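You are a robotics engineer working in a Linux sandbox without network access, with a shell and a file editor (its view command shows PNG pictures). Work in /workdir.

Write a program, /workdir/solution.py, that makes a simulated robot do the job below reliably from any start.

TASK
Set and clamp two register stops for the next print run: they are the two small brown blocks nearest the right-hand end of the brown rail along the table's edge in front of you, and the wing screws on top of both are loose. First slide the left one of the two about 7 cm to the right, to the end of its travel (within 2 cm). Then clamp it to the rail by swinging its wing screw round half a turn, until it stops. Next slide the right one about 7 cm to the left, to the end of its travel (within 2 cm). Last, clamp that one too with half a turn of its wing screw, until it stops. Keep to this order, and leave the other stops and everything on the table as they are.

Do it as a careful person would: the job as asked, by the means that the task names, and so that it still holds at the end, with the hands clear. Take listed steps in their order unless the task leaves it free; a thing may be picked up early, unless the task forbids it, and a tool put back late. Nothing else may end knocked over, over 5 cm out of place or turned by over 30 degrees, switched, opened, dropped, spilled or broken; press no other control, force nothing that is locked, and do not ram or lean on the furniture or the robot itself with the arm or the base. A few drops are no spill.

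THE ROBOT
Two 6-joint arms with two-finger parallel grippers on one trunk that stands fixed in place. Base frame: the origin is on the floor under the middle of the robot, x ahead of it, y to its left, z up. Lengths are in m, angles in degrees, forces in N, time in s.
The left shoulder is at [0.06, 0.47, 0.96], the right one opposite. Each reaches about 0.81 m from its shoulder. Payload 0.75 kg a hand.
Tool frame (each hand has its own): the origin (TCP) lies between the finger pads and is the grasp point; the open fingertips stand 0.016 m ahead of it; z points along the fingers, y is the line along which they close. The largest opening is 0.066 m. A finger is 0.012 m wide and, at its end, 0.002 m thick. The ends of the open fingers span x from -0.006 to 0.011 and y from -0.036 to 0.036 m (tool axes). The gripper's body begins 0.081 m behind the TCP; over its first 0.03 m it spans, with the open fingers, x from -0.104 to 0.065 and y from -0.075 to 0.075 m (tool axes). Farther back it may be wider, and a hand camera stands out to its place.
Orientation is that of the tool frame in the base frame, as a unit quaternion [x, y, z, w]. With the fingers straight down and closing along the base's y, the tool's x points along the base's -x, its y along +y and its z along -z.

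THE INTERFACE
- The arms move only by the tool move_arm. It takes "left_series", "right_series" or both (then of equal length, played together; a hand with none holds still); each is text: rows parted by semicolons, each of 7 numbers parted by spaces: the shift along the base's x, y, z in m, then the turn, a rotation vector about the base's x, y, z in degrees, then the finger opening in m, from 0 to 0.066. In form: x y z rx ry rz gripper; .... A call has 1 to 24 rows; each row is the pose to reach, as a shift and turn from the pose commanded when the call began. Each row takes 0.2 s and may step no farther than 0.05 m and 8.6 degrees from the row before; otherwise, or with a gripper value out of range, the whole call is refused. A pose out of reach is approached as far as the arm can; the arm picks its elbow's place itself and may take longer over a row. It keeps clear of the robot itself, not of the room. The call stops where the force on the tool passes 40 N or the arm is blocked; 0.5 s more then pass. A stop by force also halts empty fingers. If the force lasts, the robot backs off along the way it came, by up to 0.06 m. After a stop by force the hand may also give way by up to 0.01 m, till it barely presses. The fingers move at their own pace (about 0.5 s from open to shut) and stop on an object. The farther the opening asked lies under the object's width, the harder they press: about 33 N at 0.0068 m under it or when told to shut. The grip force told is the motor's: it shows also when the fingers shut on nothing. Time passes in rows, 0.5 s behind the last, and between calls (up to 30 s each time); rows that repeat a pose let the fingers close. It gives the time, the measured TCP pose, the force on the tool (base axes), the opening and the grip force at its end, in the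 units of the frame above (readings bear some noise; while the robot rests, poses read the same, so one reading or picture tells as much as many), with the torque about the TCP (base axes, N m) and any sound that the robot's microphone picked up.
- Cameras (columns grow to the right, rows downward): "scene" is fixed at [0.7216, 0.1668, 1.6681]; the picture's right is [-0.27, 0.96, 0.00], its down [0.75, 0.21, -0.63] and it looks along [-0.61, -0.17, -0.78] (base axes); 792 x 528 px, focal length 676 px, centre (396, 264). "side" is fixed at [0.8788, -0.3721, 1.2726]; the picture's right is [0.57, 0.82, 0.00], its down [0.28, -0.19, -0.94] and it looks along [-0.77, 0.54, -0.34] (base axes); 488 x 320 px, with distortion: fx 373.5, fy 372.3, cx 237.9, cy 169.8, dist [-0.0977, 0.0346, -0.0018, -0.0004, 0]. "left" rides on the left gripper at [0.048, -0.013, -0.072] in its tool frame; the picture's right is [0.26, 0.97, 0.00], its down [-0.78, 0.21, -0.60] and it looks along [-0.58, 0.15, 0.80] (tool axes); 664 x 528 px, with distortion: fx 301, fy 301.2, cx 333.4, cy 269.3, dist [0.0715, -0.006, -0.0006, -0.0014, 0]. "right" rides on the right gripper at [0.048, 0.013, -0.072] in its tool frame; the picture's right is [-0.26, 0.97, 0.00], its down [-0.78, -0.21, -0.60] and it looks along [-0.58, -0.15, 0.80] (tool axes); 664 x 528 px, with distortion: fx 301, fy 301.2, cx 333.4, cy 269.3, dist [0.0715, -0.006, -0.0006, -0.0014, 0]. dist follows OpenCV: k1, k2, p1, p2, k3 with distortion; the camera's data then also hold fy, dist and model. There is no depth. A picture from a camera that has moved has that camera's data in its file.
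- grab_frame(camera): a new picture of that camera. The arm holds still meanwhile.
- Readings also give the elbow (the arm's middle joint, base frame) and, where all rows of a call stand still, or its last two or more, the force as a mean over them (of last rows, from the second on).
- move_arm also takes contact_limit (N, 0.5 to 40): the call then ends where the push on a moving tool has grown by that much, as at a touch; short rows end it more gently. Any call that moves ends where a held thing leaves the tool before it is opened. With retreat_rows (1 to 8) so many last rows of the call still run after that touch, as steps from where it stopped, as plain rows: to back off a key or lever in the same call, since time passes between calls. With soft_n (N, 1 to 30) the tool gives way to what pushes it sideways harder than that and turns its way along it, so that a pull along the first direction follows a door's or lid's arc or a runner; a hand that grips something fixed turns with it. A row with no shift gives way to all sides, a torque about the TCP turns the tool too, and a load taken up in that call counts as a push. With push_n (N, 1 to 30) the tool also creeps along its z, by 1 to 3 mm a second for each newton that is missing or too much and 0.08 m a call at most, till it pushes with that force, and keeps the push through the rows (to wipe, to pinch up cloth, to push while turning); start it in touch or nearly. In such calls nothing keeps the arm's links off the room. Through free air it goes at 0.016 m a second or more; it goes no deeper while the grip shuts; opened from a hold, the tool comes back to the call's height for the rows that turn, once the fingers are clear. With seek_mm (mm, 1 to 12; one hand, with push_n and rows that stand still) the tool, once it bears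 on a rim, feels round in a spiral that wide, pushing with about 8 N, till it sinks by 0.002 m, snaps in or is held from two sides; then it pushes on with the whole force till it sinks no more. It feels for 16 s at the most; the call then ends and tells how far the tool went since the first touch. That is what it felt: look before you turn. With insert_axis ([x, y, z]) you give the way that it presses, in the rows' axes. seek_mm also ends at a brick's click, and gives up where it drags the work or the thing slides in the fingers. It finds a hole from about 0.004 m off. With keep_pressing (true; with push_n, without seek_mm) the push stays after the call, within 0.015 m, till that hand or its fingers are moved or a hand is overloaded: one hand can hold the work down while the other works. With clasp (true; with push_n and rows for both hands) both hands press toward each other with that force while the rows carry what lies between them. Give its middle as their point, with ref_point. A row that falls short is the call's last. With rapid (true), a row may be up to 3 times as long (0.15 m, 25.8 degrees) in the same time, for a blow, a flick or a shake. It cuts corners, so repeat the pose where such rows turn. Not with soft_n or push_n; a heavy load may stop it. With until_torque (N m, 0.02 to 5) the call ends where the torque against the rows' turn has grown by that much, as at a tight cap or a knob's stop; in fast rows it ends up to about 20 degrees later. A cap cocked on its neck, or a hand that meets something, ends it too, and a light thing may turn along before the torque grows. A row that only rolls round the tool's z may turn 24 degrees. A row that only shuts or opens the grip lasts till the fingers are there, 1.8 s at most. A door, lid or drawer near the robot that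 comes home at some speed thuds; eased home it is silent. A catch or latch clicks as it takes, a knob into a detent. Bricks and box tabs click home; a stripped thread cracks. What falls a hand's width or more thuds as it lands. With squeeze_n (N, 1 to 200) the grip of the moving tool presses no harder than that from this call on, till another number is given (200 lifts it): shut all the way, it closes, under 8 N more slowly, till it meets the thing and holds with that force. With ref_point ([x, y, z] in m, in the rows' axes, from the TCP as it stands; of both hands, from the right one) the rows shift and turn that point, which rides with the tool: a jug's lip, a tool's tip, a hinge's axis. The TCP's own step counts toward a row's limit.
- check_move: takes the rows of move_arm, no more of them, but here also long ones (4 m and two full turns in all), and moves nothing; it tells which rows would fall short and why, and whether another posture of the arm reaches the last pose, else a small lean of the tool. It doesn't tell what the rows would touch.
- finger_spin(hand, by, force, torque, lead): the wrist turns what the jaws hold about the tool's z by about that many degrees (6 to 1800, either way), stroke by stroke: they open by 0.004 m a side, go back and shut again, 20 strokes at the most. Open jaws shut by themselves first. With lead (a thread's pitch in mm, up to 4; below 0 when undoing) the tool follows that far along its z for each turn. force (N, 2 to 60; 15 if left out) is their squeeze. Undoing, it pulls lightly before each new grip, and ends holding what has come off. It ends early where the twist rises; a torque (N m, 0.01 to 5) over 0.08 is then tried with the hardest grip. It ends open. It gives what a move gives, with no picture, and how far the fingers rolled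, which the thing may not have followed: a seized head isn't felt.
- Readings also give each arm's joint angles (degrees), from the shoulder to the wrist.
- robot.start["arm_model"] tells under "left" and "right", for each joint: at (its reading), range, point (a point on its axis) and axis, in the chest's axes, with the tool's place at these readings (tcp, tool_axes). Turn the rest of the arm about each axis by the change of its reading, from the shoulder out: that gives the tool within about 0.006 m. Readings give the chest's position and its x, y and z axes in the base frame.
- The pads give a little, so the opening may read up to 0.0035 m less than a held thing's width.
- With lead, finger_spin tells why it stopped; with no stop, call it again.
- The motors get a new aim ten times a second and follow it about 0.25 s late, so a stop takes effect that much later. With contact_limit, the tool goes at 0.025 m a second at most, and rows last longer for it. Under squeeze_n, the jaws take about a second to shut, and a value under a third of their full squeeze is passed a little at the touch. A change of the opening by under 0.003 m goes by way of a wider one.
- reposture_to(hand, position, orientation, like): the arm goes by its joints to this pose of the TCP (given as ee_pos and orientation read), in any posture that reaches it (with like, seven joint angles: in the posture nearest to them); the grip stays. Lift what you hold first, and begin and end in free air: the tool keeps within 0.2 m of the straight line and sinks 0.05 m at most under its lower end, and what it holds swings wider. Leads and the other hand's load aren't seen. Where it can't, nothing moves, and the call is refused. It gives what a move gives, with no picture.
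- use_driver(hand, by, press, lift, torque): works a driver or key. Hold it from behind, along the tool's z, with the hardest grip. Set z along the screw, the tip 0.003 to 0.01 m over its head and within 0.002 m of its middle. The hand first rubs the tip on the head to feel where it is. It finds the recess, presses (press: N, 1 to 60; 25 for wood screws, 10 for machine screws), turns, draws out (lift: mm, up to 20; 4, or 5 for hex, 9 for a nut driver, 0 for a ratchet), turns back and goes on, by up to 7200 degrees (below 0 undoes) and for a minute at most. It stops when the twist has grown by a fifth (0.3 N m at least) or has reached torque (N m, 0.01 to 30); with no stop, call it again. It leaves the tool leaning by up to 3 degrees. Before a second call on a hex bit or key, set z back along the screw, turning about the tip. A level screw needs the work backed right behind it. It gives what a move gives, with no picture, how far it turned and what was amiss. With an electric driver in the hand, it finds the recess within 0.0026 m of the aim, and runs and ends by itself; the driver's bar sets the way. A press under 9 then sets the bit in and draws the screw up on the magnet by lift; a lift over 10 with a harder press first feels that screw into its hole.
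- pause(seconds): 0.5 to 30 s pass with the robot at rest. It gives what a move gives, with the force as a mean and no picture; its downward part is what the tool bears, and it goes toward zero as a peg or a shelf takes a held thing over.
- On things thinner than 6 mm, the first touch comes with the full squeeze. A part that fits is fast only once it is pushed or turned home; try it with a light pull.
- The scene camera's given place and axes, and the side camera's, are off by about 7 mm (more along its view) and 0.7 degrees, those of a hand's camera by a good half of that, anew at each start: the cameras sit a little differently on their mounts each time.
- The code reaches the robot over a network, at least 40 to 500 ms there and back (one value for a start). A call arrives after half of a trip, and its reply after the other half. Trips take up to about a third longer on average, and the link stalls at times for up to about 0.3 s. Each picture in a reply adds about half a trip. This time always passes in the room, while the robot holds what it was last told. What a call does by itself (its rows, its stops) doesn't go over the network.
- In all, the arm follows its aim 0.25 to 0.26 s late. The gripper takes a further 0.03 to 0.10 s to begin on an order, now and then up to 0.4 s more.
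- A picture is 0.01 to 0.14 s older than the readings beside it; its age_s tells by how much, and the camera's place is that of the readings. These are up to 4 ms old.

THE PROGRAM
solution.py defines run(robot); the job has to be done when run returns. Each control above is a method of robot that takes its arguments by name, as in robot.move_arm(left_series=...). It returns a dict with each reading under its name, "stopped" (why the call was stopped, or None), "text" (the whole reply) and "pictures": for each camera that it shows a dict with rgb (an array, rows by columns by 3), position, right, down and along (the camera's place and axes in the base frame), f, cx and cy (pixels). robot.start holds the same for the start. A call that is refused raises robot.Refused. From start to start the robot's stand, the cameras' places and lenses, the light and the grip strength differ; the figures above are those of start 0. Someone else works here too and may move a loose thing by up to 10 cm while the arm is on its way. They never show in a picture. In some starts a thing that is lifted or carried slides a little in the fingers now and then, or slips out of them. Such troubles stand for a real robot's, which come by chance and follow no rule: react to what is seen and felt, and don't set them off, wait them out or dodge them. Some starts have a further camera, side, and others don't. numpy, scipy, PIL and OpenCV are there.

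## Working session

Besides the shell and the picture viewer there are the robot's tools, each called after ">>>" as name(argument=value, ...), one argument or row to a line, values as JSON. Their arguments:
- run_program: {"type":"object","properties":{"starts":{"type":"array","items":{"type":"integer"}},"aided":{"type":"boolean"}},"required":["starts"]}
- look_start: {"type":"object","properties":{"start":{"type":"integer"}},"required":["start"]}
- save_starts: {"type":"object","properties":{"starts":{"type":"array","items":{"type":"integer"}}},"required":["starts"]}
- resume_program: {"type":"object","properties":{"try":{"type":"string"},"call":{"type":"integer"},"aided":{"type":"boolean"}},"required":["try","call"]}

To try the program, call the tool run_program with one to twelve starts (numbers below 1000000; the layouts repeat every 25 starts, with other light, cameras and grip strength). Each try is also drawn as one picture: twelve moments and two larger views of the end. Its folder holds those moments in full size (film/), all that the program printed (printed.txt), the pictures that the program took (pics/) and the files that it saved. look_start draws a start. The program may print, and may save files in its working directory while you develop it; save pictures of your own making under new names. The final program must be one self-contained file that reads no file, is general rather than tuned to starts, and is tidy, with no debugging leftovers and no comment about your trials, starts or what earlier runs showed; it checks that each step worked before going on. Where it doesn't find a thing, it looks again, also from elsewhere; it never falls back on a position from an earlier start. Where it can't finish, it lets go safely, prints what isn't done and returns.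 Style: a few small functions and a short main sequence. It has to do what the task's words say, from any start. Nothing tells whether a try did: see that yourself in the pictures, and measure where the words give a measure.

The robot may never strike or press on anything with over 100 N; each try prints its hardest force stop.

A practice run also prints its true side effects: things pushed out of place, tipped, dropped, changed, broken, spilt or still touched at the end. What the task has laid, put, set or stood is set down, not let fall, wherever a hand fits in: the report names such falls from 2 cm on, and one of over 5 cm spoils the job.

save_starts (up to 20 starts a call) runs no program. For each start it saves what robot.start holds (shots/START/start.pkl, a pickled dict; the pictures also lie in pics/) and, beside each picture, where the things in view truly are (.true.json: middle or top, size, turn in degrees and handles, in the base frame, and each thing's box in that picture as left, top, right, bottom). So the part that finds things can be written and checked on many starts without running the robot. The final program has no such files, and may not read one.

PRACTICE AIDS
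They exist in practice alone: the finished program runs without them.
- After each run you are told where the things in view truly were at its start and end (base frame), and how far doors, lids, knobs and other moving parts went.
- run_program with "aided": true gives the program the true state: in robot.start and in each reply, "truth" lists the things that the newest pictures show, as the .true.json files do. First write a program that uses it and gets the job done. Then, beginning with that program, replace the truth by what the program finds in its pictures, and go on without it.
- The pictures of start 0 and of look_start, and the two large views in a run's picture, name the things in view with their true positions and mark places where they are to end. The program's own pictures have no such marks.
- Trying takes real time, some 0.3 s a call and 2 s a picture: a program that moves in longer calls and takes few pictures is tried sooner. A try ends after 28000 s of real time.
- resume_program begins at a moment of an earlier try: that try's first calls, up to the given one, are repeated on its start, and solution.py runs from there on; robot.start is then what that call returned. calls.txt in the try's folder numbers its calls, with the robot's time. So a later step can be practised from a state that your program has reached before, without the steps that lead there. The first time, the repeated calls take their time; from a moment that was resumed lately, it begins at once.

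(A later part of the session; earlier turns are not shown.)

```bash
cd /workdir; d=$(ls -d runs/*|tail -1); cat $d/printed.txt | cut -c1-210
```

```text
left go [0.338 0.32  0.935] t 2.0 [0.3373, 0.3209, 0.9371] [ 0.  -0.2  0. ] F [5.1, -1.3, 4.0] T [0.18, 0.29, -0.05] g 0.066 0.0 None [-0.03, 180.0] []
left go [0.338 0.32  0.935] t 3.0 [0.3377, 0.3197, 0.9367] [-0.1 -0.5  0. ] F [2.7, 0.0, 5.1] T [0.2, 0.27, -0.08] g 0.066 0.1 None [-0.03, 180.0] []
left go [0.338 0.32  0.91 ] t 3.9 [0.3364, 0.3197, 0.9117] [-0.1  0.1 -0.1] F [1.5, -2.9, 6.7] T [0.25, 0.27, -0.03] g 0.066 0.0 None [-0.03, 180.0] []
left go [0.338 0.32  0.91 ] t 4.9 [0.3371, 0.3204, 0.909] [ 0.   0.3 -0.1] F [-3.5, 0.3, 4.5] T [0.24, 0.28, -0.07] g 0.066 0.3 None [-0.03, 180.0] []
   truth [('third near register stop', -0.03), ('third near wing screw', 180.0), ('fourth near register stop', 0.03), ('fourth near wing screw', 180.0), ('second near register stop', 0.0)]
left go [0.336 0.32  0.87 ] t 6.1 [0.3374, 0.3209, 0.8708] [-0.1 -0.3  0.2] F [1.3, -0.3, 5.6] T [0.11, 0.34, 0.03] g 0.066 0.1 None [-0.03, 180.0] []
left go [0.336 0.32  0.87 ] t 7.1 [0.3365, 0.3205, 0.8698] [ 0.  -0.3  0.2] F [3.2, 0.3, 5.7] T [0.06, 0.33, 0.03] g 0.066 0.0 None [-0.03, 180.0] []
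   truth [('third near register stop', -0.03), ('third near wing screw', 180.0), ('fourth near register stop', 0.03), ('fourth near wing screw', 180.0), ('second near register stop', 0.0)]
left shut t 11.6 [0.335, 0.32, 0.8681] [0.1 0.  0.2] F [-1.2, 0.9, 2.9] T [-0.2, 0.03, 0.05] g 0.0286 5.6 None [-0.0316, 180.0] []
   truth [('third near register stop', -0.0316), ('third near wing screw', 180.0), ('fourth near register stop', 0.03), ('fourth near wing screw', 180.0), ('second near register stop', 0.0)]
left slide t 12.6 [0.3348, 0.3137, 0.8681] [ 0.5 -0.1  0.3] F [-6.0, 7.2, 0.0] T [-0.11, -0.43, -0.05] g 0.0286 5.2 None [-0.0258, 180.0] []
left slide t 13.6 [0.335, 0.3039, 0.8682] [ 0.3 -0.1  0.3] F [-6.9, 9.3, 0.0] T [-0.13, -0.33, 0.01] g 0.0286 5.2 None [-0.0162, 180.0] []
left slide t 14.5 [0.3349, 0.2929, 0.8681] [ 0.3 -0.1  0.3] F [-7.3, 8.5, 1.6] T [-0.06, -0.39, -0.01] g 0.0286 5.8 None [-0.0049, 180.0] []
left slide t 15.5 [0.3348, 0.2828, 0.8682] [ 0.2 -0.1  0.3] F [-8.1, 8.5, 3.3] T [-0.11, -0.35, -0.01] g 0.0286 5.5 None [0.005, 180.0] []
left slide t 16.5 [0.3349, 0.2728, 0.8682] [0.3 0.  0.3] F [-9.5, 9.6, 2.3] T [-0.15, -0.32, -0.01] g 0.0286 5.5 None [0.0148, 180.0] []
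left slide t 17.4 [0.3347, 0.2627, 0.8683] [0.2 0.  0.3] F [-9.3, 10.2, 3.4] T [-0.18, -0.31, 0.02] g 0.0286 4.8 None [0.025, 180.0] []
left slide t 18.4 [0.3348, 0.2535, 0.8683] [0.3 0.1 0.3] F [-9.0, 10.3, 1.4] T [-0.23, -0.27, 0.02] g 0.0287 5.6 None [0.034, 180.0] []
left slide t 19.4 [0.3347, 0.2473, 0.8683] [0.7 0.5 0.5] F [-9.9, 15.3, 3.8] T [-0.23, -0.18, 0.11] g 0.0287 5.2 None [0.04, 180.0] []
left slide t 20.3 [0.3367, 0.2464, 0.8655] [2.1 0.8 1. ] F [-12.3, 26.0, 6.1] T [-0.14, -0.14, 0.18] g 0.0296 8.3 None [0.04, 180.0] []
left slide t 21.4 [0.3388, 0.2465, 0.8639] [3.2 1.3 1.8] F [2.3, 0.1, 0.6] T [-0.11, -0.06, 0.1] g 0.0298 1.8 stopped in row 2 (left hand): the force on the tool passed its limit at 40 N (the readings are from 
   truth [('third near register stop', 0.04), ('third near wing screw', 180.0), ('fourth near register stop', 0.03), ('fourth near wing screw', 180.0)]
left relax t 22.5 [0.3387, 0.2534, 0.8633] [3.  1.3 2.1] F [9.6, -10.8, 2.3] T [0.11, 0.25, 0.09] g 0.0287 6.5 None [0.0337, 180.0] []
left open t 23.6 [0.3381, 0.2563, 0.8615] [3.2 1.5 1.5] F [7.6, -6.1, 0.4] T [0.14, 0.35, 0.02] g 0.0656 0.1 None [0.0337, 180.0] []
left go [0.338 0.25  0.91 ] t 24.8 [0.3353, 0.2524, 0.904] [0.8 0.8 0.1] F [-0.6, 0.0, -7.5] T [-0.12, -0.36, -0.01] g 0.0656 0.0 None [0.0337, 180.0] []
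left go [0.338 0.25  0.91 ] t 25.8 [0.3374, 0.2507, 0.9095] [0.1 0.1 0. ] F [0.1, -0.9, -6.6] T [0.17, 0.08, -0.02] g 0.0656 0.1 None [0.0337, 180.0] []
   truth [('third near register stop', 0.0337), ('third near wing screw', 180.0), ('fourth near register stop', 0.03), ('fourth near wing screw', 180.0)]
left go [0.338 0.25  0.91 ] t 28.9 [0.3414, 0.2491, 0.9189] [ 0.9 -2.9 80.2] F [-6.1, 7.2, -3.0] T [-0.28, -0.21, 0.01] g 0.0298 0.1 None [0.0337, 180.0] []
left go [0.338 0.25  0.91 ] t 29.8 [0.3391, 0.2471, 0.9135] [-0.2 -0.2 79.8] F [2.7, -3.5, 4.2] T [0.28, 0.23, -0.03] g 0.0298 0.1 None [0.0337, 180.0] []
   truth [('third near register stop', 0.0337), ('third near wing screw', 180.0), ('fourth near register stop', 0.03), ('fourth near wing screw', 180.0)]
left go [0.338 0.25  0.885] t 30.9 [0.3378, 0.2492, 0.8872] [-0.5 -0.1 80.1] F [0.1, -1.4, 5.4] T [0.28, 0.19, -0.02] g 0.0298 0.1 None [0.0337, 180.0] []
left go [0.338 0.25  0.885] t 31.9 [0.3381, 0.2508, 0.8839] [ 0.   0.4 80. ] F [-4.0, 1.5, 2.4] T [-0.06, -0.23, -0.01] g 0.0298 0.0 None [0.0337, 180.0] []
left go [0.338 0.25  0.885] t 32.8 [0.3384, 0.2518, 0.8838] [ 0.2  0.  80. ] F [-2.6, 4.3, -0.3] T [-0.27, -0.24, 0.04] g 0.0298 0.0 None [0.0337, 180.0] []
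   truth [('third near register stop', 0.0337), ('third near wing screw', 180.0), ('fourth near register stop', 0.03), ('fourth near wing screw', 180.0)]
left shut t 34.5 [0.3368, 0.2511, 0.8836] [ 0.4  0.4 80. ] F [-2.6, 2.6, 4.1] T [-0.1, -0.09, 0.03] g 0.0075 33.2 None [0.0346, 179.9] []
   truth [('third near register stop', 0.0346), ('third near wing screw', 179.9), ('fourth near register stop', 0.03), ('fourth near wing screw', 180.0)]
left turn t 35.7 [0.3364, 0.2511, 0.8836] [ 0.5  0.4 64.5] F [-5.9, 2.3, 3.9] T [-0.18, -0.3, 0.08] g 0.0075 33.2 None [0.0348, 164.4] []
left turn t 36.9 [0.3361, 0.2514, 0.8836] [ 0.6  0.5 48.4] F [-7.4, 4.1, 3.7] T [-0.22, -0.28, 0.07] g 0.0075 33.2 None [0.0349, 148.4] []
left turn t 38.1 [0.3357, 0.2516, 0.8836] [ 0.6  0.7 32.5] F [-9.7, 7.0, 3.1] T [-0.31, -0.27, 0.1] g 0.0075 33.2 None [0.0351, 132.5] []
left turn t 39.2 [0.3356, 0.2514, 0.8837] [ 0.5  0.8 16.6] F [-10.4, 7.0, 1.5] T [-0.3, -0.33, 0.08] g 0.0075 32.5 None [0.0359, 116.5] []
left turn t 40.5 [0.3357, 0.2515, 0.8839] [0.3 0.8 0.5] F [-8.9, 5.5, 2.0] T [-0.08, -0.24, 0.02] g 0.0075 33.1 None [0.0365, 100.6] []
left turn t 41.6 [0.3359, 0.2518, 0.8839] [  0.3   0.9 -15.4] F [-9.3, 7.6, 1.9] T [-0.29, -0.24, 0.05] g 0.0075 33.4 None [0.0367, 84.9] []
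   truth [('third near register stop', 0.0367), ('third near wing screw', 84.9), ('fourth near register stop', 0.03), ('fourth near wing screw', 180.0)]
left turn t 42.9 [0.3361, 0.2517, 0.8838] [  0.1   0.9 -31.3] F [-9.9, 7.3, 1.6] T [-0.31, -0.24, 0.14] g 0.0075 33.3 None [0.0373, 69.3] []
left turn t 44.1 [0.3364, 0.2519, 0.8837] [  0.1   0.9 -46.9] F [-6.0, 5.8, 3.2] T [-0.11, -0.09, 0.23] g 0.0075 32.8 None [0.0374, 53.9] []
left turn t 45.4 [0.3368, 0.2521, 0.8837] [  0.1   0.8 -62.7] F [-6.5, 6.0, 2.2] T [0.02, 0.01, 0.34] g 0.0077 32.7 None [0.0374, 41.9] []
left turn t 46.6 [0.3371, 0.252, 0.8836] [  0.1   0.9 -78.1] F [-6.4, 4.5, 2.6] T [0.09, -0.12, 0.45] g 0.0077 32.9 None [0.0374, 27.0] []
left turn t 47.7 [0.3374, 0.2519, 0.8836] [  0.    1.  -93.6] F [-6.5, 4.3, 1.2] T [0.06, -0.33, 0.5] g 0.0082 33.2 None [0.0374, 13.6] []
   truth [('third near register stop', 0.0374), ('third near wing screw', 13.6), ('fourth near register stop', 0.03), ('fourth near wing screw', 180.0)]
left turn t 49.0 [0.3369, 0.2515, 0.8835] [  -0.1    1.1 -109.5] F [-1.2, -0.5, 6.7] T [-0.08, -0.45, 0.56] g 0.0097 33.4 None [0.0374, 6.6] []
left turn t 50.1 [0.3365, 0.2514, 0.8835] [  -0.6    1.1 -123.8] F [-4.3, 1.4, 4.4] T [-0.02, -0.29, 1.02] g 0.0117 32.5 None [0.0374, -0.1] []
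   truth [('third near register stop', 0.0374), ('third near wing screw', -0.1), ('fourth near register stop', 0.03), ('fourth near wing screw', 180.0)]
left relax t 51.4 [0.3369, 0.2506, 0.8835] [  -0.5    0.8 -112.2] F [-2.3, 0.7, 1.9] T [0.08, 0.03, 0.18] g 0.0088 33.1 None [0.0374, -0.1] []
left open t 52.6 [0.3371, 0.2507, 0.8834] [  -0.4    0.8 -112.8] F [-3.1, 1.5, 1.9] T [0.08, 0.23, 0.07] g 0.0298 0.1 None [0.0374, -0.1] []
left up t 53.8 [0.3355, 0.2523, 0.9109] [  -1.1    2.7 -113. ] F [0.9, -0.6, -8.6] T [-0.3, -0.19, 0.08] g 0.0298 0.1 None [0.0374, -0.1] []
   truth [('third near register stop', 0.0374), ('third near wing screw', -0.1), ('fourth near register stop', 0.03), ('fourth near wing screw', 180.0)]
left go [0.338 0.25  1.025] t 57.6 [0.3425, 0.2487, 1.0271] [3.6 1.3 0. ] F [-0.5, 1.2, -7.8] T [-0.26, -0.24, -0.02] g 0.0658 0.0 None [0.0374, -0.1] []
left go [0.338 0.25  1.025] t 58.6 [0.3391, 0.2471, 1.0275] [ 0.  -0.2  0.1] F [10.6, -10.5, 5.0] T [0.28, 0.22, 0.05] g 0.0658 0.0 None [0.0374, -0.1] []
right go [ 0.338 -0.18   0.935] t 61.0 [0.3349, -0.1819, 0.9326] [-0.6  0.9  0. ] F [10.4, 11.6, -0.6] T [-0.33, 0.16, 0.01] g 0.066 0.1 None [0.03, 180.0] []
right go [ 0.338 -0.18   0.935] t 62.0 [0.3371, -0.1806, 0.934] [-0.1  0.3  0. ] F [6.4, 6.6, -2.0] T [-0.14, 0.3, -0.02] g 0.066 0.0 None [0.03, 180.0] []
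right go [ 0.338 -0.18   0.91 ] t 62.9 [0.3399, -0.1785, 0.9224] [ 1.6 -1.4 -0.1] F [2.4, 3.0, 4.9] T [-0.23, 0.27, -0.01] g 0.066 0.0 None [0.03, 180.0] []
right go [ 0.338 -0.18   0.91 ] t 63.9 [0.3388, -0.1802, 0.9116] [ 0.3 -0.5 -0.1] F [1.6, 0.7, 5.3] T [0.0, 0.16, -0.03] g 0.066 0.2 None [0.03, 180.0] []
   truth [('third near register stop', 0.0374), ('third near wing screw', -0.1), ('fourth near register stop', 0.03), ('fourth near wing screw', 180.0)]
right go [ 0.336 -0.18   0.87 ] t 65.1 [0.3358, -0.1821, 0.87] [-0.2  0.3  0.2] F [1.9, 1.7, 5.6] T [-0.32, 0.18, 0.04] g 0.066 0.1 None [0.03, 180.0] []
right go [ 0.336 -0.18   0.87 ] t 66.1 [0.3358, -0.1803, 0.8678] [-0.1 -0.1  0.2] F [2.5, 2.6, 3.7] T [-0.22, 0.28, -0.05] g 0.066 0.3 None [0.03, 180.0] []
   truth [('third near register stop', 0.0374), ('third near wing screw', -0.1), ('fourth near register stop', 0.03), ('fourth near wing screw', 180.0)]
right shut t 70.5 [0.3349, -0.1805, 0.8672] [-0.2 -0.1  0.2] F [1.4, 3.4, 6.1] T [-0.23, 0.11, 0.05] g 0.0287 9.9 None [0.0335, 180.0] []
   truth [('third near register stop', 0.0374), ('third near wing screw', -0.1), ('fourth near register stop', 0.0335), ('fourth near wing screw', 180.0)]
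right slide t 71.6 [0.335, -0.1746, 0.8673] [-0.2 -0.1  0.3] F [-9.3, -12.0, 1.3] T [0.26, -0.25, 0.07] g 0.0286 10.1 None [0.0277, 180.0] []
right slide t 72.5 [0.335, -0.1644, 0.8672] [-0.1 -0.2  0.3] F [-7.9, -11.6, 2.3] T [0.25, -0.16, 0.07] g 0.0286 9.7 None [0.0175, 180.0] []
right slide t 73.5 [0.335, -0.1541, 0.8673] [-0.1 -0.2  0.3] F [-7.3, -12.3, 2.4] T [0.3, -0.14, 0.08] g 0.0286 9.2 None [0.0073, 180.0] []
right slide t 74.5 [0.3347, -0.1427, 0.867] [-0.2 -0.1  0.5] F [-9.1, -12.5, 1.2] T [0.37, -0.34, 0.17] g 0.0286 9.3 None [-0.0038, 180.0] []
right slide t 75.4 [0.3346, -0.1335, 0.8673] [-0.2 -0.1  0.5] F [-9.0, -13.6, 2.3] T [0.27, -0.2, 0.14] g 0.0286 9.5 None [-0.0132, 180.0] []
right slide t 76.4 [0.3348, -0.1238, 0.8672] [-0.2 -0.1  0.5] F [-8.6, -13.2, 2.3] T [0.32, -0.25, 0.17] g 0.0286 9.2 None [-0.0227, 180.0] []
right slide t 77.4 [0.3346, -0.1139, 0.8672] [-0.2 -0.1  0.5] F [-8.2, -13.3, 1.4] T [0.28, -0.09, 0.14] g 0.0286 9.7 None [-0.0324, 180.0] []
right slide t 78.3 [0.3346, -0.1062, 0.8672] [-0.8  0.2  0.3] F [-11.1, -19.3, 3.4] T [0.38, -0.13, 0.15] g 0.0287 9.6 None [-0.04, 180.0] []
right slide t 79.8 [0.3375, -0.1054, 0.8637] [-2.4  0.5  0. ] F [-13.3, -28.9, 5.2] T [-0.01, 0.04, 0.12] g 0.0298 7.9 None [-0.04, 180.0] []
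right slide t 80.8 [0.3394, -0.1059, 0.8601] [-3.4  1.  -0.1] F [7.6, 9.9, 2.5] T [-0.32, 0.2, 0.03] g 0.0296 5.4 stopped in row 2 (right hand): the force on the tool passed its limit at 40 N (the readings are 
   truth [('third near register stop', 0.0374), ('third near wing screw', -0.1), ('fourth near register stop', -0.04), ('fourth near wing screw', 180.0)]
right relax t 81.9 [0.3393, -0.1147, 0.8599] [-3.1  0.9  0. ] F [10.1, 13.9, 0.3] T [-0.23, 0.12, 0.08] g 0.0294 5.5 None [-0.0315, 180.0] []
right open t 83.0 [0.3389, -0.115, 0.8598] [-3.1  1.   0. ] F [5.0, 7.0, -3.3] T [0.22, -0.32, 0.01] g 0.066 0.1 None [-0.0314, 180.0] []
right go [ 0.338 -0.11   0.91 ] t 84.2 [0.3379, -0.1143, 0.8995] [-1.3  0.5 -0.2] F [-0.4, 0.4, -8.0] T [0.25, -0.32, 0.01] g 0.066 0.1 None [-0.0314, 180.0] []
right go [ 0.338 -0.11   0.91 ] t 85.2 [0.3381, -0.1092, 0.9097] [ 0.   0.1 -0.2] F [1.0, -0.5, -7.3] T [0.15, -0.24, 0.05] g 0.066 0.0 None [-0.0314, 180.0] []
   truth [('third near register stop', 0.0374), ('third near wing screw', -0.1), ('fourth near register stop', -0.0314), ('fourth near wing screw', 180.0)]
right go [ 0.338 -0.11   0.91 ] t 88.4 [0.3371, -0.1075, 0.9258] [ 2.9  1.7 92.7] F [-8.9, -11.0, -2.8] T [0.21, -0.21, -0.05] g 0.0299 0.1 None [-0.0314, 180.0] []
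right go [ 0.338 -0.11   0.91 ] t 89.4 [0.3406, -0.1076, 0.9148] [ 0.1 -0.3 93.5] F [3.8, 1.9, 4.6] T [-0.23, 0.29, -0.01] g 0.0299 0.1 None [-0.0314, 180.0] []
   truth [('third near register stop', 0.0374), ('third near wing screw', -0.1), ('fourth near register stop', -0.0314), ('fourth near wing screw', 180.0)]
right go [ 0.338 -0.11   0.885] t 90.6 [0.3366, -0.1112, 0.8855] [ 0.1  0.1 93.1] F [0.9, 0.5, 4.9] T [-0.14, 0.17, 0.01] g 0.0299 0.0 None [-0.0314, 180.0] []
right go [ 0.338 -0.11   0.885] t 91.7 [0.3379, -0.1103, 0.8831] [-0.  -0.4 93.2] F [2.6, 3.0, 4.4] T [-0.21, 0.26, -0.02] g 0.0299 0.0 None [-0.0314, 180.0] []
right go [ 0.338 -0.11   0.885] t 92.7 [0.3368, -0.1122, 0.8838] [-0.1  0.5 92.8] F [-10.4, -12.7, -0.7] T [0.3, -0.2, 0.01] g 0.0299 0.0 None [-0.0314, 180.0] []
   truth [('third near register stop', 0.0374), ('third near wing screw', -0.1), ('fourth near register stop', -0.0314), ('fourth near wing screw', 180.0)]
right shut t 94.3 [0.3374, -0.1119, 0.8836] [-0.1  0.6 92.8] F [-8.8, -10.7, 0.1] T [0.3, -0.37, 0.05] g 0.0075 33.1 None [-0.0313, 180.0] []
   truth [('third near register stop', 0.0374), ('third near wing screw', -0.1), ('fourth near register stop', -0.0313), ('fourth near wing screw', 180.0)]
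right turn t 95.6 [0.3381, -0.112, 0.8836] [-0.6  0.5 76.8] F [0.0, -2.6, 4.7] T [-0.19, 0.34, 0.04] g 0.0075 33.0 None [-0.0313, 164.2] []
right turn t 96.7 [0.3386, -0.1121, 0.8837] [-0.7  0.4 61.2] F [-8.3, -12.5, 0.1] T [0.35, -0.26, 0.03] g 0.0075 33.0 None [-0.0313, 148.8] []
right turn t 97.9 [0.3396, -0.1124, 0.8837] [-0.7  0.2 45. ] F [-5.8, -12.4, 0.2] T [0.43, -0.08, 0.06] g 0.0075 33.0 None [-0.0318, 132.9] []
right turn t 99.2 [0.34, -0.1126, 0.8837] [-0.8  0.1 29.1] F [-4.4, -8.3, 0.0] T [0.35, -0.07, 0.02] g 0.0075 33.4 None [-0.0323, 117.2] []
right turn t 100.3 [0.3402, -0.1127, 0.8838] [-1.  -0.1 13.2] F [-4.0, -8.4, 1.0] T [0.35, -0.07, 0.01] g 0.0075 33.0 None [-0.033, 101.4] []
right turn t 101.5 [0.3402, -0.1128, 0.8838] [-1.  -0.2 -3. ] F [-7.5, -12.7, 0.3] T [0.45, -0.23, 0.1] g 0.0075 33.2 None [-0.0337, 85.4] []
   truth [('third near register stop', 0.0374), ('third near wing screw', -0.1), ('fourth near register stop', -0.0337), ('fourth near wing screw', 85.4)]
right turn t 102.8 [0.34, -0.1128, 0.8838] [ -1.   -0.2 -19. ] F [-3.9, -8.2, 1.2] T [0.31, -0.24, 0.1] g 0.0075 32.5 None [-0.0345, 69.4] []
right turn t 103.9 [0.3395, -0.1134, 0.8836] [ -1.3  -0.3 -34.8] F [-6.8, -12.8, 0.1] T [0.42, -0.23, 0.15] g 0.0075 32.9 None [-0.0348, 53.9] []
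right turn t 105.1 [0.3391, -0.1139, 0.8835] [ -1.4  -0.2 -49.9] F [-7.2, -11.3, 0.8] T [0.32, -0.46, 0.31] g 0.0077 32.4 None [-0.0348, 42.6] []
right turn t 106.3 [0.3385, -0.1142, 0.8838] [ -1.7  -0.1 -65.4] F [-9.0, -13.4, -0.5] T [0.4, -0.49, 0.46] g 0.0078 32.8 None [-0.0348, 29.2] []
right turn t 107.5 [0.3378, -0.1144, 0.8836] [ -1.9  -0.2 -81. ] F [-5.5, -8.1, 7.6] T [0.4, -0.41, 0.57] g 0.008 33.5 None [-0.0348, 14.9] []
   truth [('third near register stop', 0.0374), ('third near wing screw', -0.1), ('fourth near register stop', -0.0348), ('fourth near wing screw', 14.9)]
right turn t 108.7 [0.3371, -0.1139, 0.8837] [ -2.1  -0.6 -96.4] F [-4.5, -6.7, 7.1] T [0.24, -0.32, 0.73] g 0.0083 32.7 None [-0.0348, 2.3] []
right turn t 109.9 [0.3361, -0.1128, 0.884] [  -1.9   -0.8 -110.5] F [-5.6, -8.5, 2.0] T [-0.29, 0.27, 1.12] g 0.0121 32.5 None [-0.0348, -0.1] []
   truth [('third near register stop', 0.0374), ('third near wing screw', -0.1), ('fourth near register stop', -0.0348), ('fourth near wing screw', -0.1)]
right relax t 111.1 [0.3368, -0.1124, 0.8836] [ -1.7  -0.5 -99.5] F [-7.9, -8.2, 3.1] T [-0.08, -0.45, 0.23] g 0.0088 33.3 None [-0.0348, -0.1] []
right open t 112.3 [0.3364, -0.1117, 0.8835] [  -1.7   -0.1 -100.1] F [-8.0, -8.0, 1.7] T [-0.2, 0.04, 0.05] g 0.0298 0.1 None [-0.0348, -0.1] []
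right up t 113.5 [0.3365, -0.112, 0.9068] [  -3.8   -0.5 -100.2] F [-0.6, 0.0, -7.9] T [0.28, -0.24, 0.02] g 0.0298 0.0 None [-0.0348, -0.1] []
   truth [('third near register stop', 0.0374), ('third near wing screw', -0.1), ('fourth near register stop', -0.0348), ('fourth near wing screw', -0.1)]
right go [ 0.338 -0.11   1.025] t 116.9 [0.3417, -0.1062, 1.0305] [-0.2  3.7 -0.2] F [-3.6, -4.4, -7.4] T [0.18, -0.32, -0.08] g 0.0658 0.0 None [-0.0348, -0.1] []
right go [ 0.338 -0.11   1.025] t 117.9 [0.3396, -0.1092, 1.0234] [-0.2  0.6  0.3] F [12.8, 16.4, 4.7] T [-0.19, 0.29, 0.05] g 0.0658 0.1 None [-0.0348, -0.1] []
```

```bash
cd /workdir; cat > t5.py <<'E'
import pickle,numpy as np,cv2
L=pickle.load(open('runs/004_start0/log.pkl','rb'))
ims=[]
for h,tag,st,r in L:
    if tag in('above','turn10'): continue
    im=r['pictures'][h]['rgb'][60:380,160:520,::-1].copy()
    cv2.putText(im,f'{h} {tag}',(5,25),0,0.7,(0,255,255),2)
    ims.append(im)
print(len(ims))
cv2.imwrite(f'zoom.png',np.vstack([np.hstack(ims[k:k+5]) for k in (0,5,10,15)]))
E
python3 t5.py
```

```text
20
```

View /workdir/zoom.png

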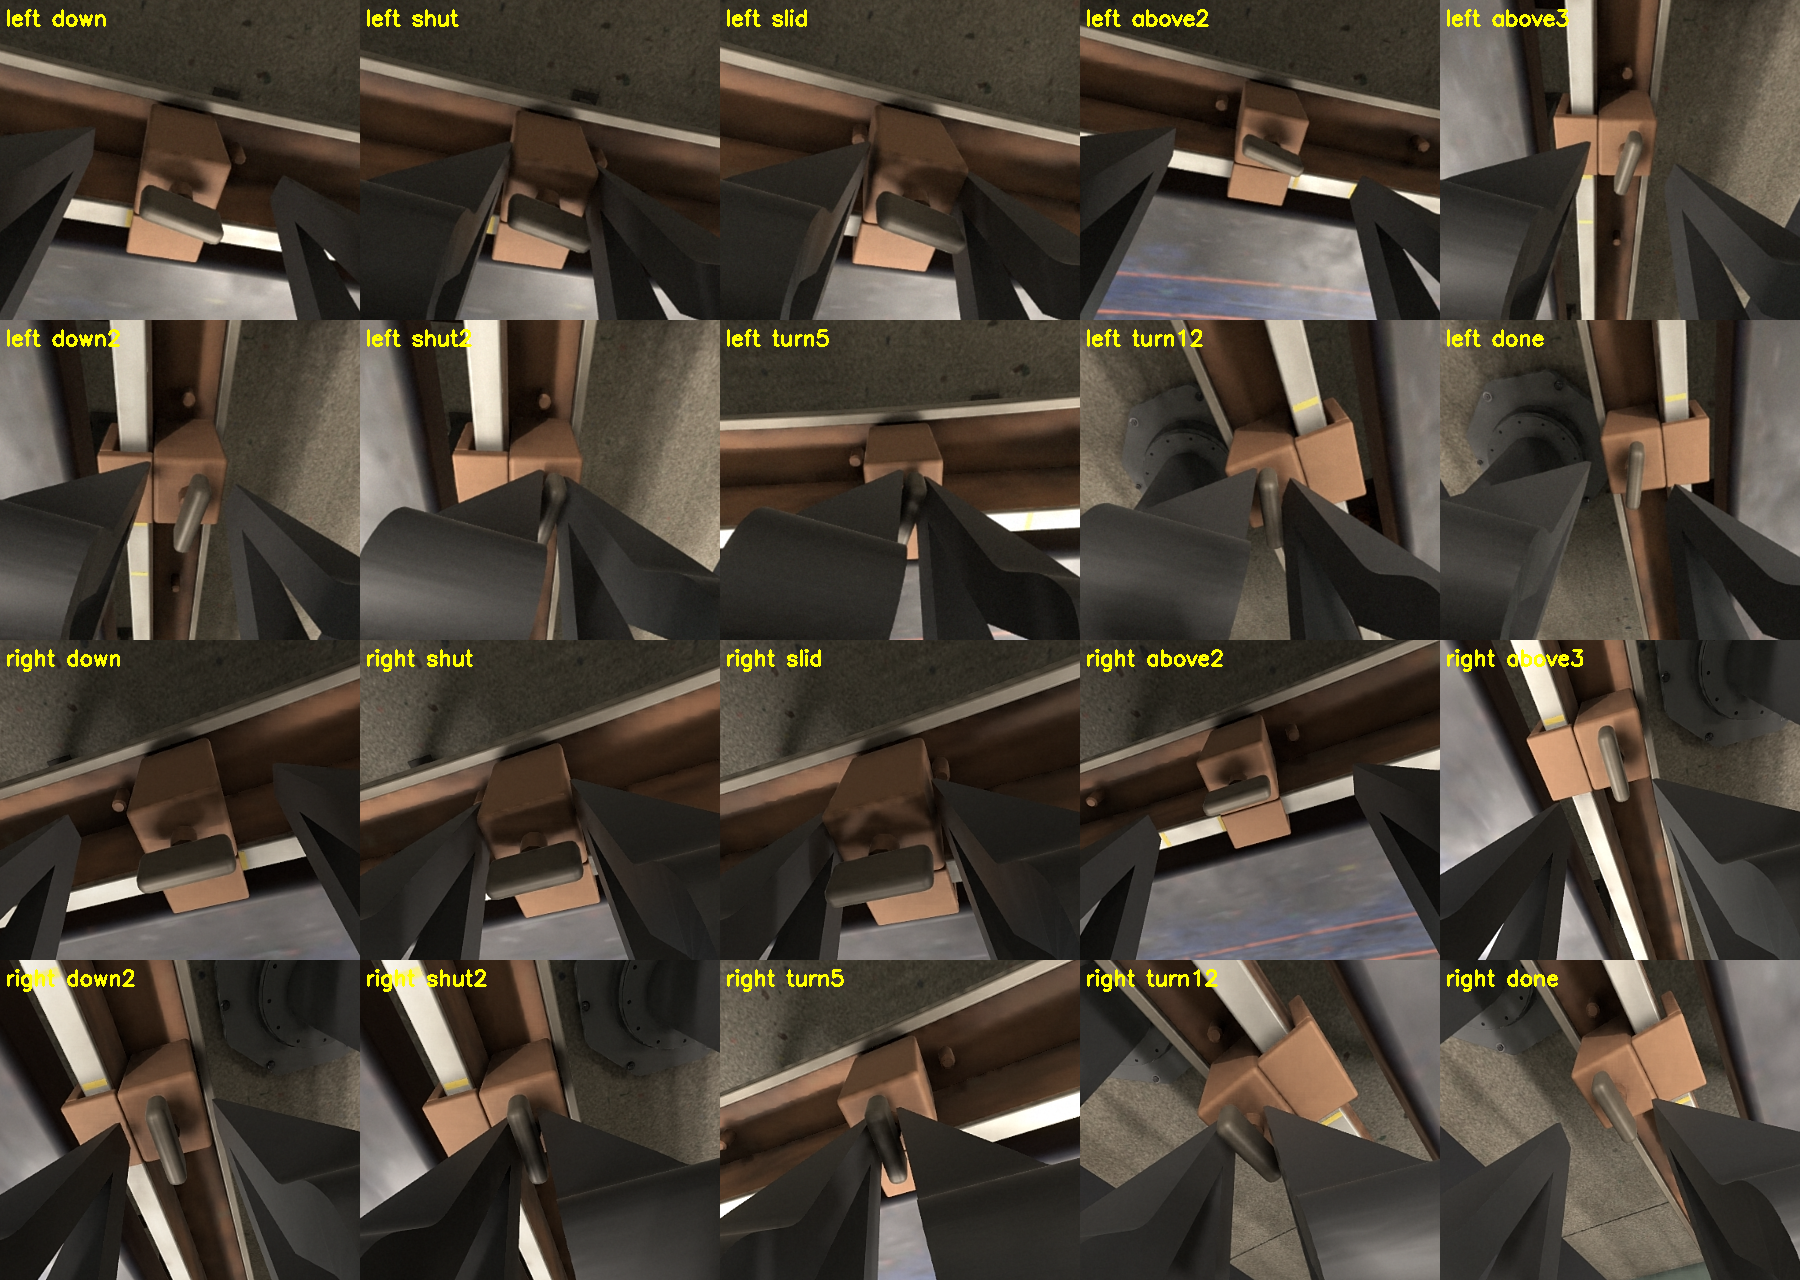

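```bash
cd /workdir; cat > solution.py <<'E'
import numpy as np, pickle
from scipy.spatial.transform import Rotation as R
np.set_printoptions(precision=4,suppress=True,linewidth=200)
DOWN=R.from_quat([0,1,0,0])
LOG=[]
def series(shift,turn,grip,step=0.03,hold=1):
    shift=np.array(shift,float);turn=np.array(turn,float)
    n=max(1,int(np.ceil(max(np.linalg.norm(shift)/step,np.linalg.norm(turn)/8.0))))
    rows=[np.r_[shift*k/n,turn*k/n,grip] for k in list(range(1,n+1))+[n]*hold]
    return ';'.join(' '.join('%.5f'%v for v in r) for r in rows)
def run(robot):
    st=robot.start
    T={t['name']:t for t in st['truth']}
    for hand,nm,sg in [('right','fourth',1),('left','third',-1)]:
        w=np.array(T[nm+' near wing screw']['centre'])
        def show(tag):
            print(hand,tag,st[hand+'_ee_pos'],((R.from_quat(st[hand+'_orientation'])*DOWN.inv()).as_rotvec(degrees=True)).round(1),st[hand+'_joint angles'],st['stopped'])
        def mv(sh,tn,grip,tag='',step=0.03,hold=1,**kw):
            nonlocal st
            st=robot.move_arm(**{hand+'_series':series(sh,tn,grip,step,hold)},**kw)
            show(tag)
        def look(tag):
            r=robot.grab_frame(camera=hand)
            LOG.append((hand,tag,st,r))
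        def go(p,yaw,grip=0.066,n=2):
            for it in range(n):
                sh=np.array(p)-st[hand+'_ee_pos']
                tn=((R.from_euler('z',yaw,degrees=True)*DOWN)*R.from_quat(st[hand+'_orientation']).inv()).as_rotvec(degrees=True)
                mv(sh,tn,grip,'go %s'%p)
        if hand=='right':
            go([w[0]-0.03,-0.55,1.15],0,n=1); look('survey')
        go(w+[0,0,0.12],0,n=1)
        look('high')
        go(w+[0,0,0.045],0)
        look('above')
        go(w+[0,0,0.045],90,0.045)
        look('above90')
        if hand=='left':
            r=robot.check_move(left_series='0 -0.07 -0.035 0 0 0 0.04; 0 -0.07 -0.035 0 0 -100 0.04; 0 -0.07 -0.035 0 0 -200 0.04')
            print(r)
        go(w+[0,0,0.045],-90,0.045)
        look('above-90')
        go(w+[-0.03,-sg*0.1,0.2],0,n=1)
        look('fingers')
    pickle.dump(LOG,open('log.pkl','wb'))
E
```

```text
(no output)
```

>>> run_program(
  starts=[2,5,8,11,17,18,23,7],
  aided=true,
)

```text
start 2: the program ran to its end; ended at 48 s after 29 calls; force stops 0; side effects: none; picture: runs/005_start2/film.png
truly, at the start (base frame, m): third near register stop middle [0.393, 0.27, 0.843], slid to -0.03 (shut -0.04, open 0.04); third near wing screw middle [0.388, 0.27, 0.875], turned to 180.0 degrees (shut 0.0, open 180.0); fourth near register stop middle [0.393, -0.23, 0.843], slid to 0.03 (shut -0.04, open 0.04); fourth near wing screw middle [0.388, -0.23, 0.875], turned to 180.0 degrees (shut 0.0, open 180.0)
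truly, at the end (base frame, m): third near register stop middle [0.393, 0.27, 0.843], slid to -0.03 (shut -0.04, open 0.04); third near wing screw middle [0.388, 0.27, 0.875], turned to 180.0 degrees (shut 0.0, open 180.0); fourth near register stop middle [0.393, -0.23, 0.843], slid to 0.03 (shut -0.04, open 0.04); fourth near wing screw middle [0.388, -0.23, 0.875], turned to 180.0 degrees (shut 0.0, open 180.0); front panel of the fourth station middle [0.648, -0.213, 0.85], its own corners [[0.606, -0.069, 0.85], [0.606, -0.358, 0.85], [0.716, -0.358, 0.85], [0.716, -0.069, 0.85]], 100% lying open; front panel of the third station middle [0.634, 0.244, 0.85], its own corners [[0.587, 0.394, 0.85], [0.595, 0.095, 0.85], [0.703, 0.096, 0.85], [0.703, 0.393, 0.85]], 100% lying open; second near wing screw middle [0.388, 0.697, 0.875], turned to 0.0 degrees (shut 0.0, open 180.0); second near register stop middle [0.393, 0.697, 0.843], slid to 0.0 (shut -0.04, open 0.04); middle panel of the fourth station middle [0.797, -0.203, 0.85], its own corners [[0.757, -0.069, 0.85], [0.753, -0.348, 0.85], [0.856, -0.334, 0.85], [0.865, -0.062, 0.85]], 100% lying open
truly, parts that move: third near register stop slides from -40 (shut) to 40 (open) mm: -30 at the start, -30 to -30 on the way, -30 at the end; third near wing screw turns from 0 (shut) to 180 (open) degrees: 180 at the start, 180 to 180 on the way, 180 at the end; fourth near register stop slides from -40 (shut) to 40 (open) mm: 30 at the start, 30 to 30 on the way, 30 at the end; fourth near wing screw turns from 0 (shut) to 180 (open) degrees: 180 at the start, 180 to 180 on the way, 180 at the end; second near wing screw turns from 0 (shut) to 180 (open) degrees: 0 at the start, 0 to 0 on the way, 0 at the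 end; second near register stop slides from -40 (shut) to 40 (open) mm: 0 at the start, 0 to 0 on the way, 0 at the end
 180.0]}, {'name': 'fourth near register stop', 'centre': [0.393, -0.23, 0.843], 'handles': [[0.388, -0.231, 0.854]], 'moves': 'slides', 'axis': [0.0, -1.0, 0.0], 'now': 0.03, 'shut_open': [-0.04, 0.04]}, {'name': 'fourth near wing screw', 'centre': [0.388, -0.23, 0.875], 'handles': [[0.388, -0.23, 0.877]], 'moves': 'turns', 'axis': [0.0, 0.0, 1.0], 'pivot': [0.388, -0.23, 0.85], 'now': 180.0, 'shut_open': [0.0, 180.0]}, {'name': 'front panel of the third station', 'centre': [0.634, 0.244, 0.85], 'corners': [[0.703, 0.096, 0.85], [0.703, 0.393, 0.85], [0.587, 0.394, 0.85], [0.595, 0.095, 0.85]], 'top_z': 0.85, 'own_corners': [[0.587, 0.394, 0.85], [0.595, 0.095, 0.85], [0.703, 0.096, 0.85], [0.703, 0.393, 0.85]], 'lies_open': 1.0}, {'name': 'front panel of the fourth station', 'centre': [0.648, -0.213, 0.85], 'corners': [[0.716, -0.358, 0.85], [0.716, -0.069, 0.85], [0.606, -0.069, 0.85], [0.606, -0.358, 0.85]], 'top_z': 0.85, 'own_corners': [[0.606, -0.069, 0.85], [0.606, -0.358, 0.85], [0.716, -0.358, 0.85], [0.716, -0.069, 0.85]], 'lies_open': 1.0}, {'name': 'middle panel of the third station', 'centre': [0.794, 0.239, 0.85], 'corners': [[0.86, 0.092, 0.85], [0.866, 0.386, 0.85], [0.752, 0.388, 0.85], [0.749, 0.094, 0.85]], 'top_z': 0.85, 'own_corners': [[0.752, 0.388, 0.85], [0.749, 0.094, 0.85], [0.86, 0.092, 0.85], [0.866, 0.386, 0.85]], 'lies_open': 1.0}, {'name': 'middle panel of the fourth station', 'centre': [0.797, -0.203, 0.85], 'corners': [[0.856, -0.334, 0.85], [0.865, -0.062, 0.85], [0.757, -0.069, 0.85], [0.753, -0.348, 0.85]], 'top_z': 0.85, 'own_corners': [[0.757, -0.069, 0.85], [0.753, -0.348, 0.85], [0.856, -0.334, 0.85], [0.865, -0.062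, 0.85]], 'lies_open': 1.0}, {'name': 'second near wing screw', 'centre': [0.388, 0.697, 0.875], 'handles': [[0.388, 0.697, 0.877]], 'moves': 'turns', 'axis': [0.0, 0.0, 1.0], 'pivot': [0.388, 0.697, 0.85], 'now': 0.0, 'shut_open': [0.0, 180.0]}, {'name': 'second near register stop', 'centre': [0.393, 0.697, 0.843], 'handles': [[0.388, 0.696, 0.854]], 'moves': 'slides', 'axis': [0.0, -1.0, 0.0], 'now': 0.0, 'shut_open': [-0.04, 0.04]}], 'pictures': {}}
left go [0.388 0.27  0.92 ] [0.3889, 0.2696, 0.9237] [ -0.5   2.3 -89.7] [31.4, 11.3, 0.0, 102.1, -0.1, 68.7, -58.3] None
left go [0.388 0.27  0.92 ] [0.3903, 0.2689, 0.916] [ -0.1   0.8 -90.1] [31.4, 11.3, 0.0, 103.7, 0.0, 65.7, -58.7] None
left go [0.358 0.37  1.075] [0.3587, 0.3659, 1.0687] [ 2.1  1.4 -0.6] [20.1, -6.8, 0.0, 96.3, -1.4, 92.7, 19.4] None

start 5: the program ran to its end; ended at 46 s after 29 calls; force stops 0; side effects: none; picture: runs/005_start5/film.png
truly, at the start (base frame, m): third near register stop middle [0.443, 0.07, 0.843], slid to -0.03 (shut -0.04, open 0.04); third near wing screw middle [0.438, 0.07, 0.875], turned to 180.0 degrees (shut 0.0, open 180.0); fourth near register stop middle [0.442, -0.43, 0.843], slid to 0.03 (shut -0.04, open 0.04); fourth near wing screw middle [0.438, -0.43, 0.875], turned to 180.0 degrees (shut 0.0, open 180.0); second near wing screw middle [0.438, 0.497, 0.875], turned to 0.0 degrees (shut 0.0, open 180.0); second near register stop middle [0.443, 0.497, 0.843], slid to 0.0 (shut -0.04, open 0.04); wide squeegee middle [0.53, 0.596, 0.895], turned -91.0 degrees; front panel of the fourth station middle [0.698, -0.413, 0.85], its own corners [[0.656, -0.269, 0.85], [0.656, -0.558, 0.85], [0.765, -0.558, 0.85], [0.766, -0.269, 0.85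]], 100% lying open
truly, at the end (base frame, m): third near register stop middle [0.443, 0.07, 0.843], slid to -0.03 (shut -0.04, open 0.04); third near wing screw middle [0.438, 0.07, 0.875], turned to 180.0 degrees (shut 0.0, open 180.0); fourth near register stop middle [0.442, -0.43, 0.843], slid to 0.03 (shut -0.04, open 0.04); fourth near wing screw middle [0.438, -0.43, 0.875], turned to 180.0 degrees (shut 0.0, open 180.0); front panel of the fourth station middle [0.698, -0.413, 0.85], its own corners [[0.656, -0.269, 0.85], [0.656, -0.558, 0.85], [0.765, -0.558, 0.85], [0.766, -0.269, 0.85]], 100% lying open; front panel of the third station middle [0.684, 0.043, 0.85], its own corners [[0.637, 0.194, 0.85], [0.645, -0.105, 0.85], [0.753, -0.104, 0.85], [0.754, 0.193, 0.85]], 100% lying open; second near wing screw middle [0.438, 0.497, 0.875], turned to 0.0 degrees (shut 0.0, open 180.0); second near register stop middle [0.443, 0.497, 0.843], slid to 0.0 (shut -0.04, open 0.04); middle panel of the fourth station middle [0.846, -0.403, 0.85], its own corners [[0.807, -0.269, 0.85], [0.803, -0.548, 0.85], [0.906, -0.534, 0.85], [0.915, -0.263, 0.85]], 100% lying open
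truly, parts that move: third near register stop slides from -40 (shut) to 40 (open) mm: -30 at the start, -30 to -30 on the way, -30 at the end; third near wing screw turns from 0 (shut) to 180 (open) degrees: 180 at the start, 180 to 180 on the way, 180 at the end; fourth near register stop slides from -40 (shut) to 40 (open) mm: 30 at the start, 30 to 30 on the way, 30 at the end; fourth near wing screw turns from 0 (shut) to 180 (open) degrees: 180 at the start, 180 to 180 on the way, 180 at the end; second near wing screw turns from 0 (shut) to 180 (open) degrees: 0 at the start, 0 to 0 on the way, 0 at the end; second near register stop slides from -40 (shut) to 40 (open) mm: 0 at the start, 0 to 0 on the way, 0 at the end
.0]}, {'name': 'fourth near register stop', 'centre': [0.442, -0.43, 0.843], 'handles': [[0.438, -0.431, 0.854]], 'moves': 'slides', 'axis': [0.0, -1.0, 0.0], 'now': 0.03, 'shut_open': [-0.04, 0.04]}, {'name': 'fourth near wing screw', 'centre': [0.438, -0.43, 0.875], 'handles': [[0.438, -0.43, 0.877]], 'moves': 'turns', 'axis': [0.0, 0.0, 1.0], 'pivot': [0.438, -0.43, 0.85], 'now': 180.0, 'shut_open': [0.0, 180.0]}, {'name': 'front panel of the third station', 'centre': [0.684, 0.043, 0.85], 'corners': [[0.753, -0.104, 0.85], [0.754, 0.193, 0.85], [0.637, 0.194, 0.85], [0.645, -0.105, 0.85]], 'top_z': 0.85, 'own_corners': [[0.637, 0.194, 0.85], [0.645, -0.105, 0.85], [0.753, -0.104, 0.85], [0.754, 0.193, 0.85]], 'lies_open': 1.0}, {'name': 'front panel of the fourth station', 'centre': [0.698, -0.413, 0.85], 'corners': [[0.765, -0.558, 0.85], [0.766, -0.269, 0.85], [0.656, -0.269, 0.85], [0.656, -0.558, 0.85]], 'top_z': 0.85, 'own_corners': [[0.656, -0.269, 0.85], [0.656, -0.558, 0.85], [0.765, -0.558, 0.85], [0.766, -0.269, 0.85]], 'lies_open':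 1.0}, {'name': 'middle panel of the third station', 'centre': [0.844, 0.039, 0.85], 'corners': [[0.91, -0.108, 0.85], [0.916, 0.186, 0.85], [0.802, 0.188, 0.85], [0.799, -0.106, 0.85]], 'top_z': 0.85, 'own_corners': [[0.802, 0.188, 0.85], [0.799, -0.106, 0.85], [0.91, -0.108, 0.85], [0.916, 0.186, 0.85]], 'lies_open': 1.0}, {'name': 'middle panel of the fourth station', 'centre': [0.846, -0.403, 0.85], 'corners': [[0.906, -0.534, 0.85], [0.915, -0.263, 0.85], [0.807, -0.269, 0.85], [0.803, -0.548, 0.85]], 'top_z': 0.85, 'own_corners': [[0.807, -0.269, 0.85], [0.803, -0.548, 0.85], [0.906, -0.534, 0.85], [0.915, -0.263, 0.85]], 'lies_open': 1.0}, {'name': 'second near wing screw', 'centre': [0.438, 0.497, 0.875], 'handles': [[0.438, 0.497, 0.877]], 'moves': 'turns', 'axis': [0.0, 0.0, 1.0], 'pivot': [0.438, 0.497, 0.85], 'now': 0.0, 'shut_open': [0.0, 180.0]}, {'name': 'second near register stop', 'centre': [0.443, 0.497, 0.843], 'handles': [[0.438, 0.496, 0.854]], 'moves': 'slides', 'axis': [0.0, -1.0, 0.0], 'now': 0.0, 'shut_open': [-0.04, 0.04]}], 'pictures': {}}
left go [0.438 0.07  0.92 ] [0.4379, 0.0707, 0.9149] [  0.9  -1.3 128.4] [46.8, 44.8, 0.0, 48.3, -0.6, 87.9, 175.2] None
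left go [0.438 0.07  0.92 ] [0.438, 0.0707, 0.9149] [  0.9  -1.3 128.4] [46.8, 44.8, 0.0, 48.2, -0.6, 87.9, 175.2] None
left go [0.408 0.17  1.075] [0.4138, 0.1659, 1.0656] [2.1 3.9 0.6] [40.2, 26.8, 0.0, 50.9, 1.1, 106.6, 41.0] None

start 8: the program ran to its end; ended at 37 s after 29 calls; force stops 0; side effects: none; picture: runs/005_start8/film.png
truly, at the start (base frame, m): third near register stop middle [0.443, 0.07, 0.843], slid to -0.03 (shut -0.04, open 0.04); third near wing screw middle [0.438, 0.07, 0.875], turned to 180.0 degrees (shut 0.0, open 180.0); fourth near register stop middle [0.443, -0.43, 0.843], slid to 0.03 (shut -0.04, open 0.04); fourth near wing screw middle [0.438, -0.43, 0.875], turned to 180.0 degrees (shut 0.0, open 180.0); second near wing screw middle [0.438, 0.497, 0.875], turned to 0.0 degrees (shut 0.0, open 180.0); second near register stop middle [0.443, 0.497, 0.843], slid to 0.0 (shut -0.04, open 0.04); wide squeegee middle [0.53, 0.596, 0.895], turned -91.0 degrees; front panel of the fourth station middle [0.698, -0.413, 0.85], its own corners [[0.656, -0.269, 0.85], [0.656, -0.558, 0.85], [0.766, -0.558, 0.85], [0.766, -0.269, 0.85]], 100% lying open
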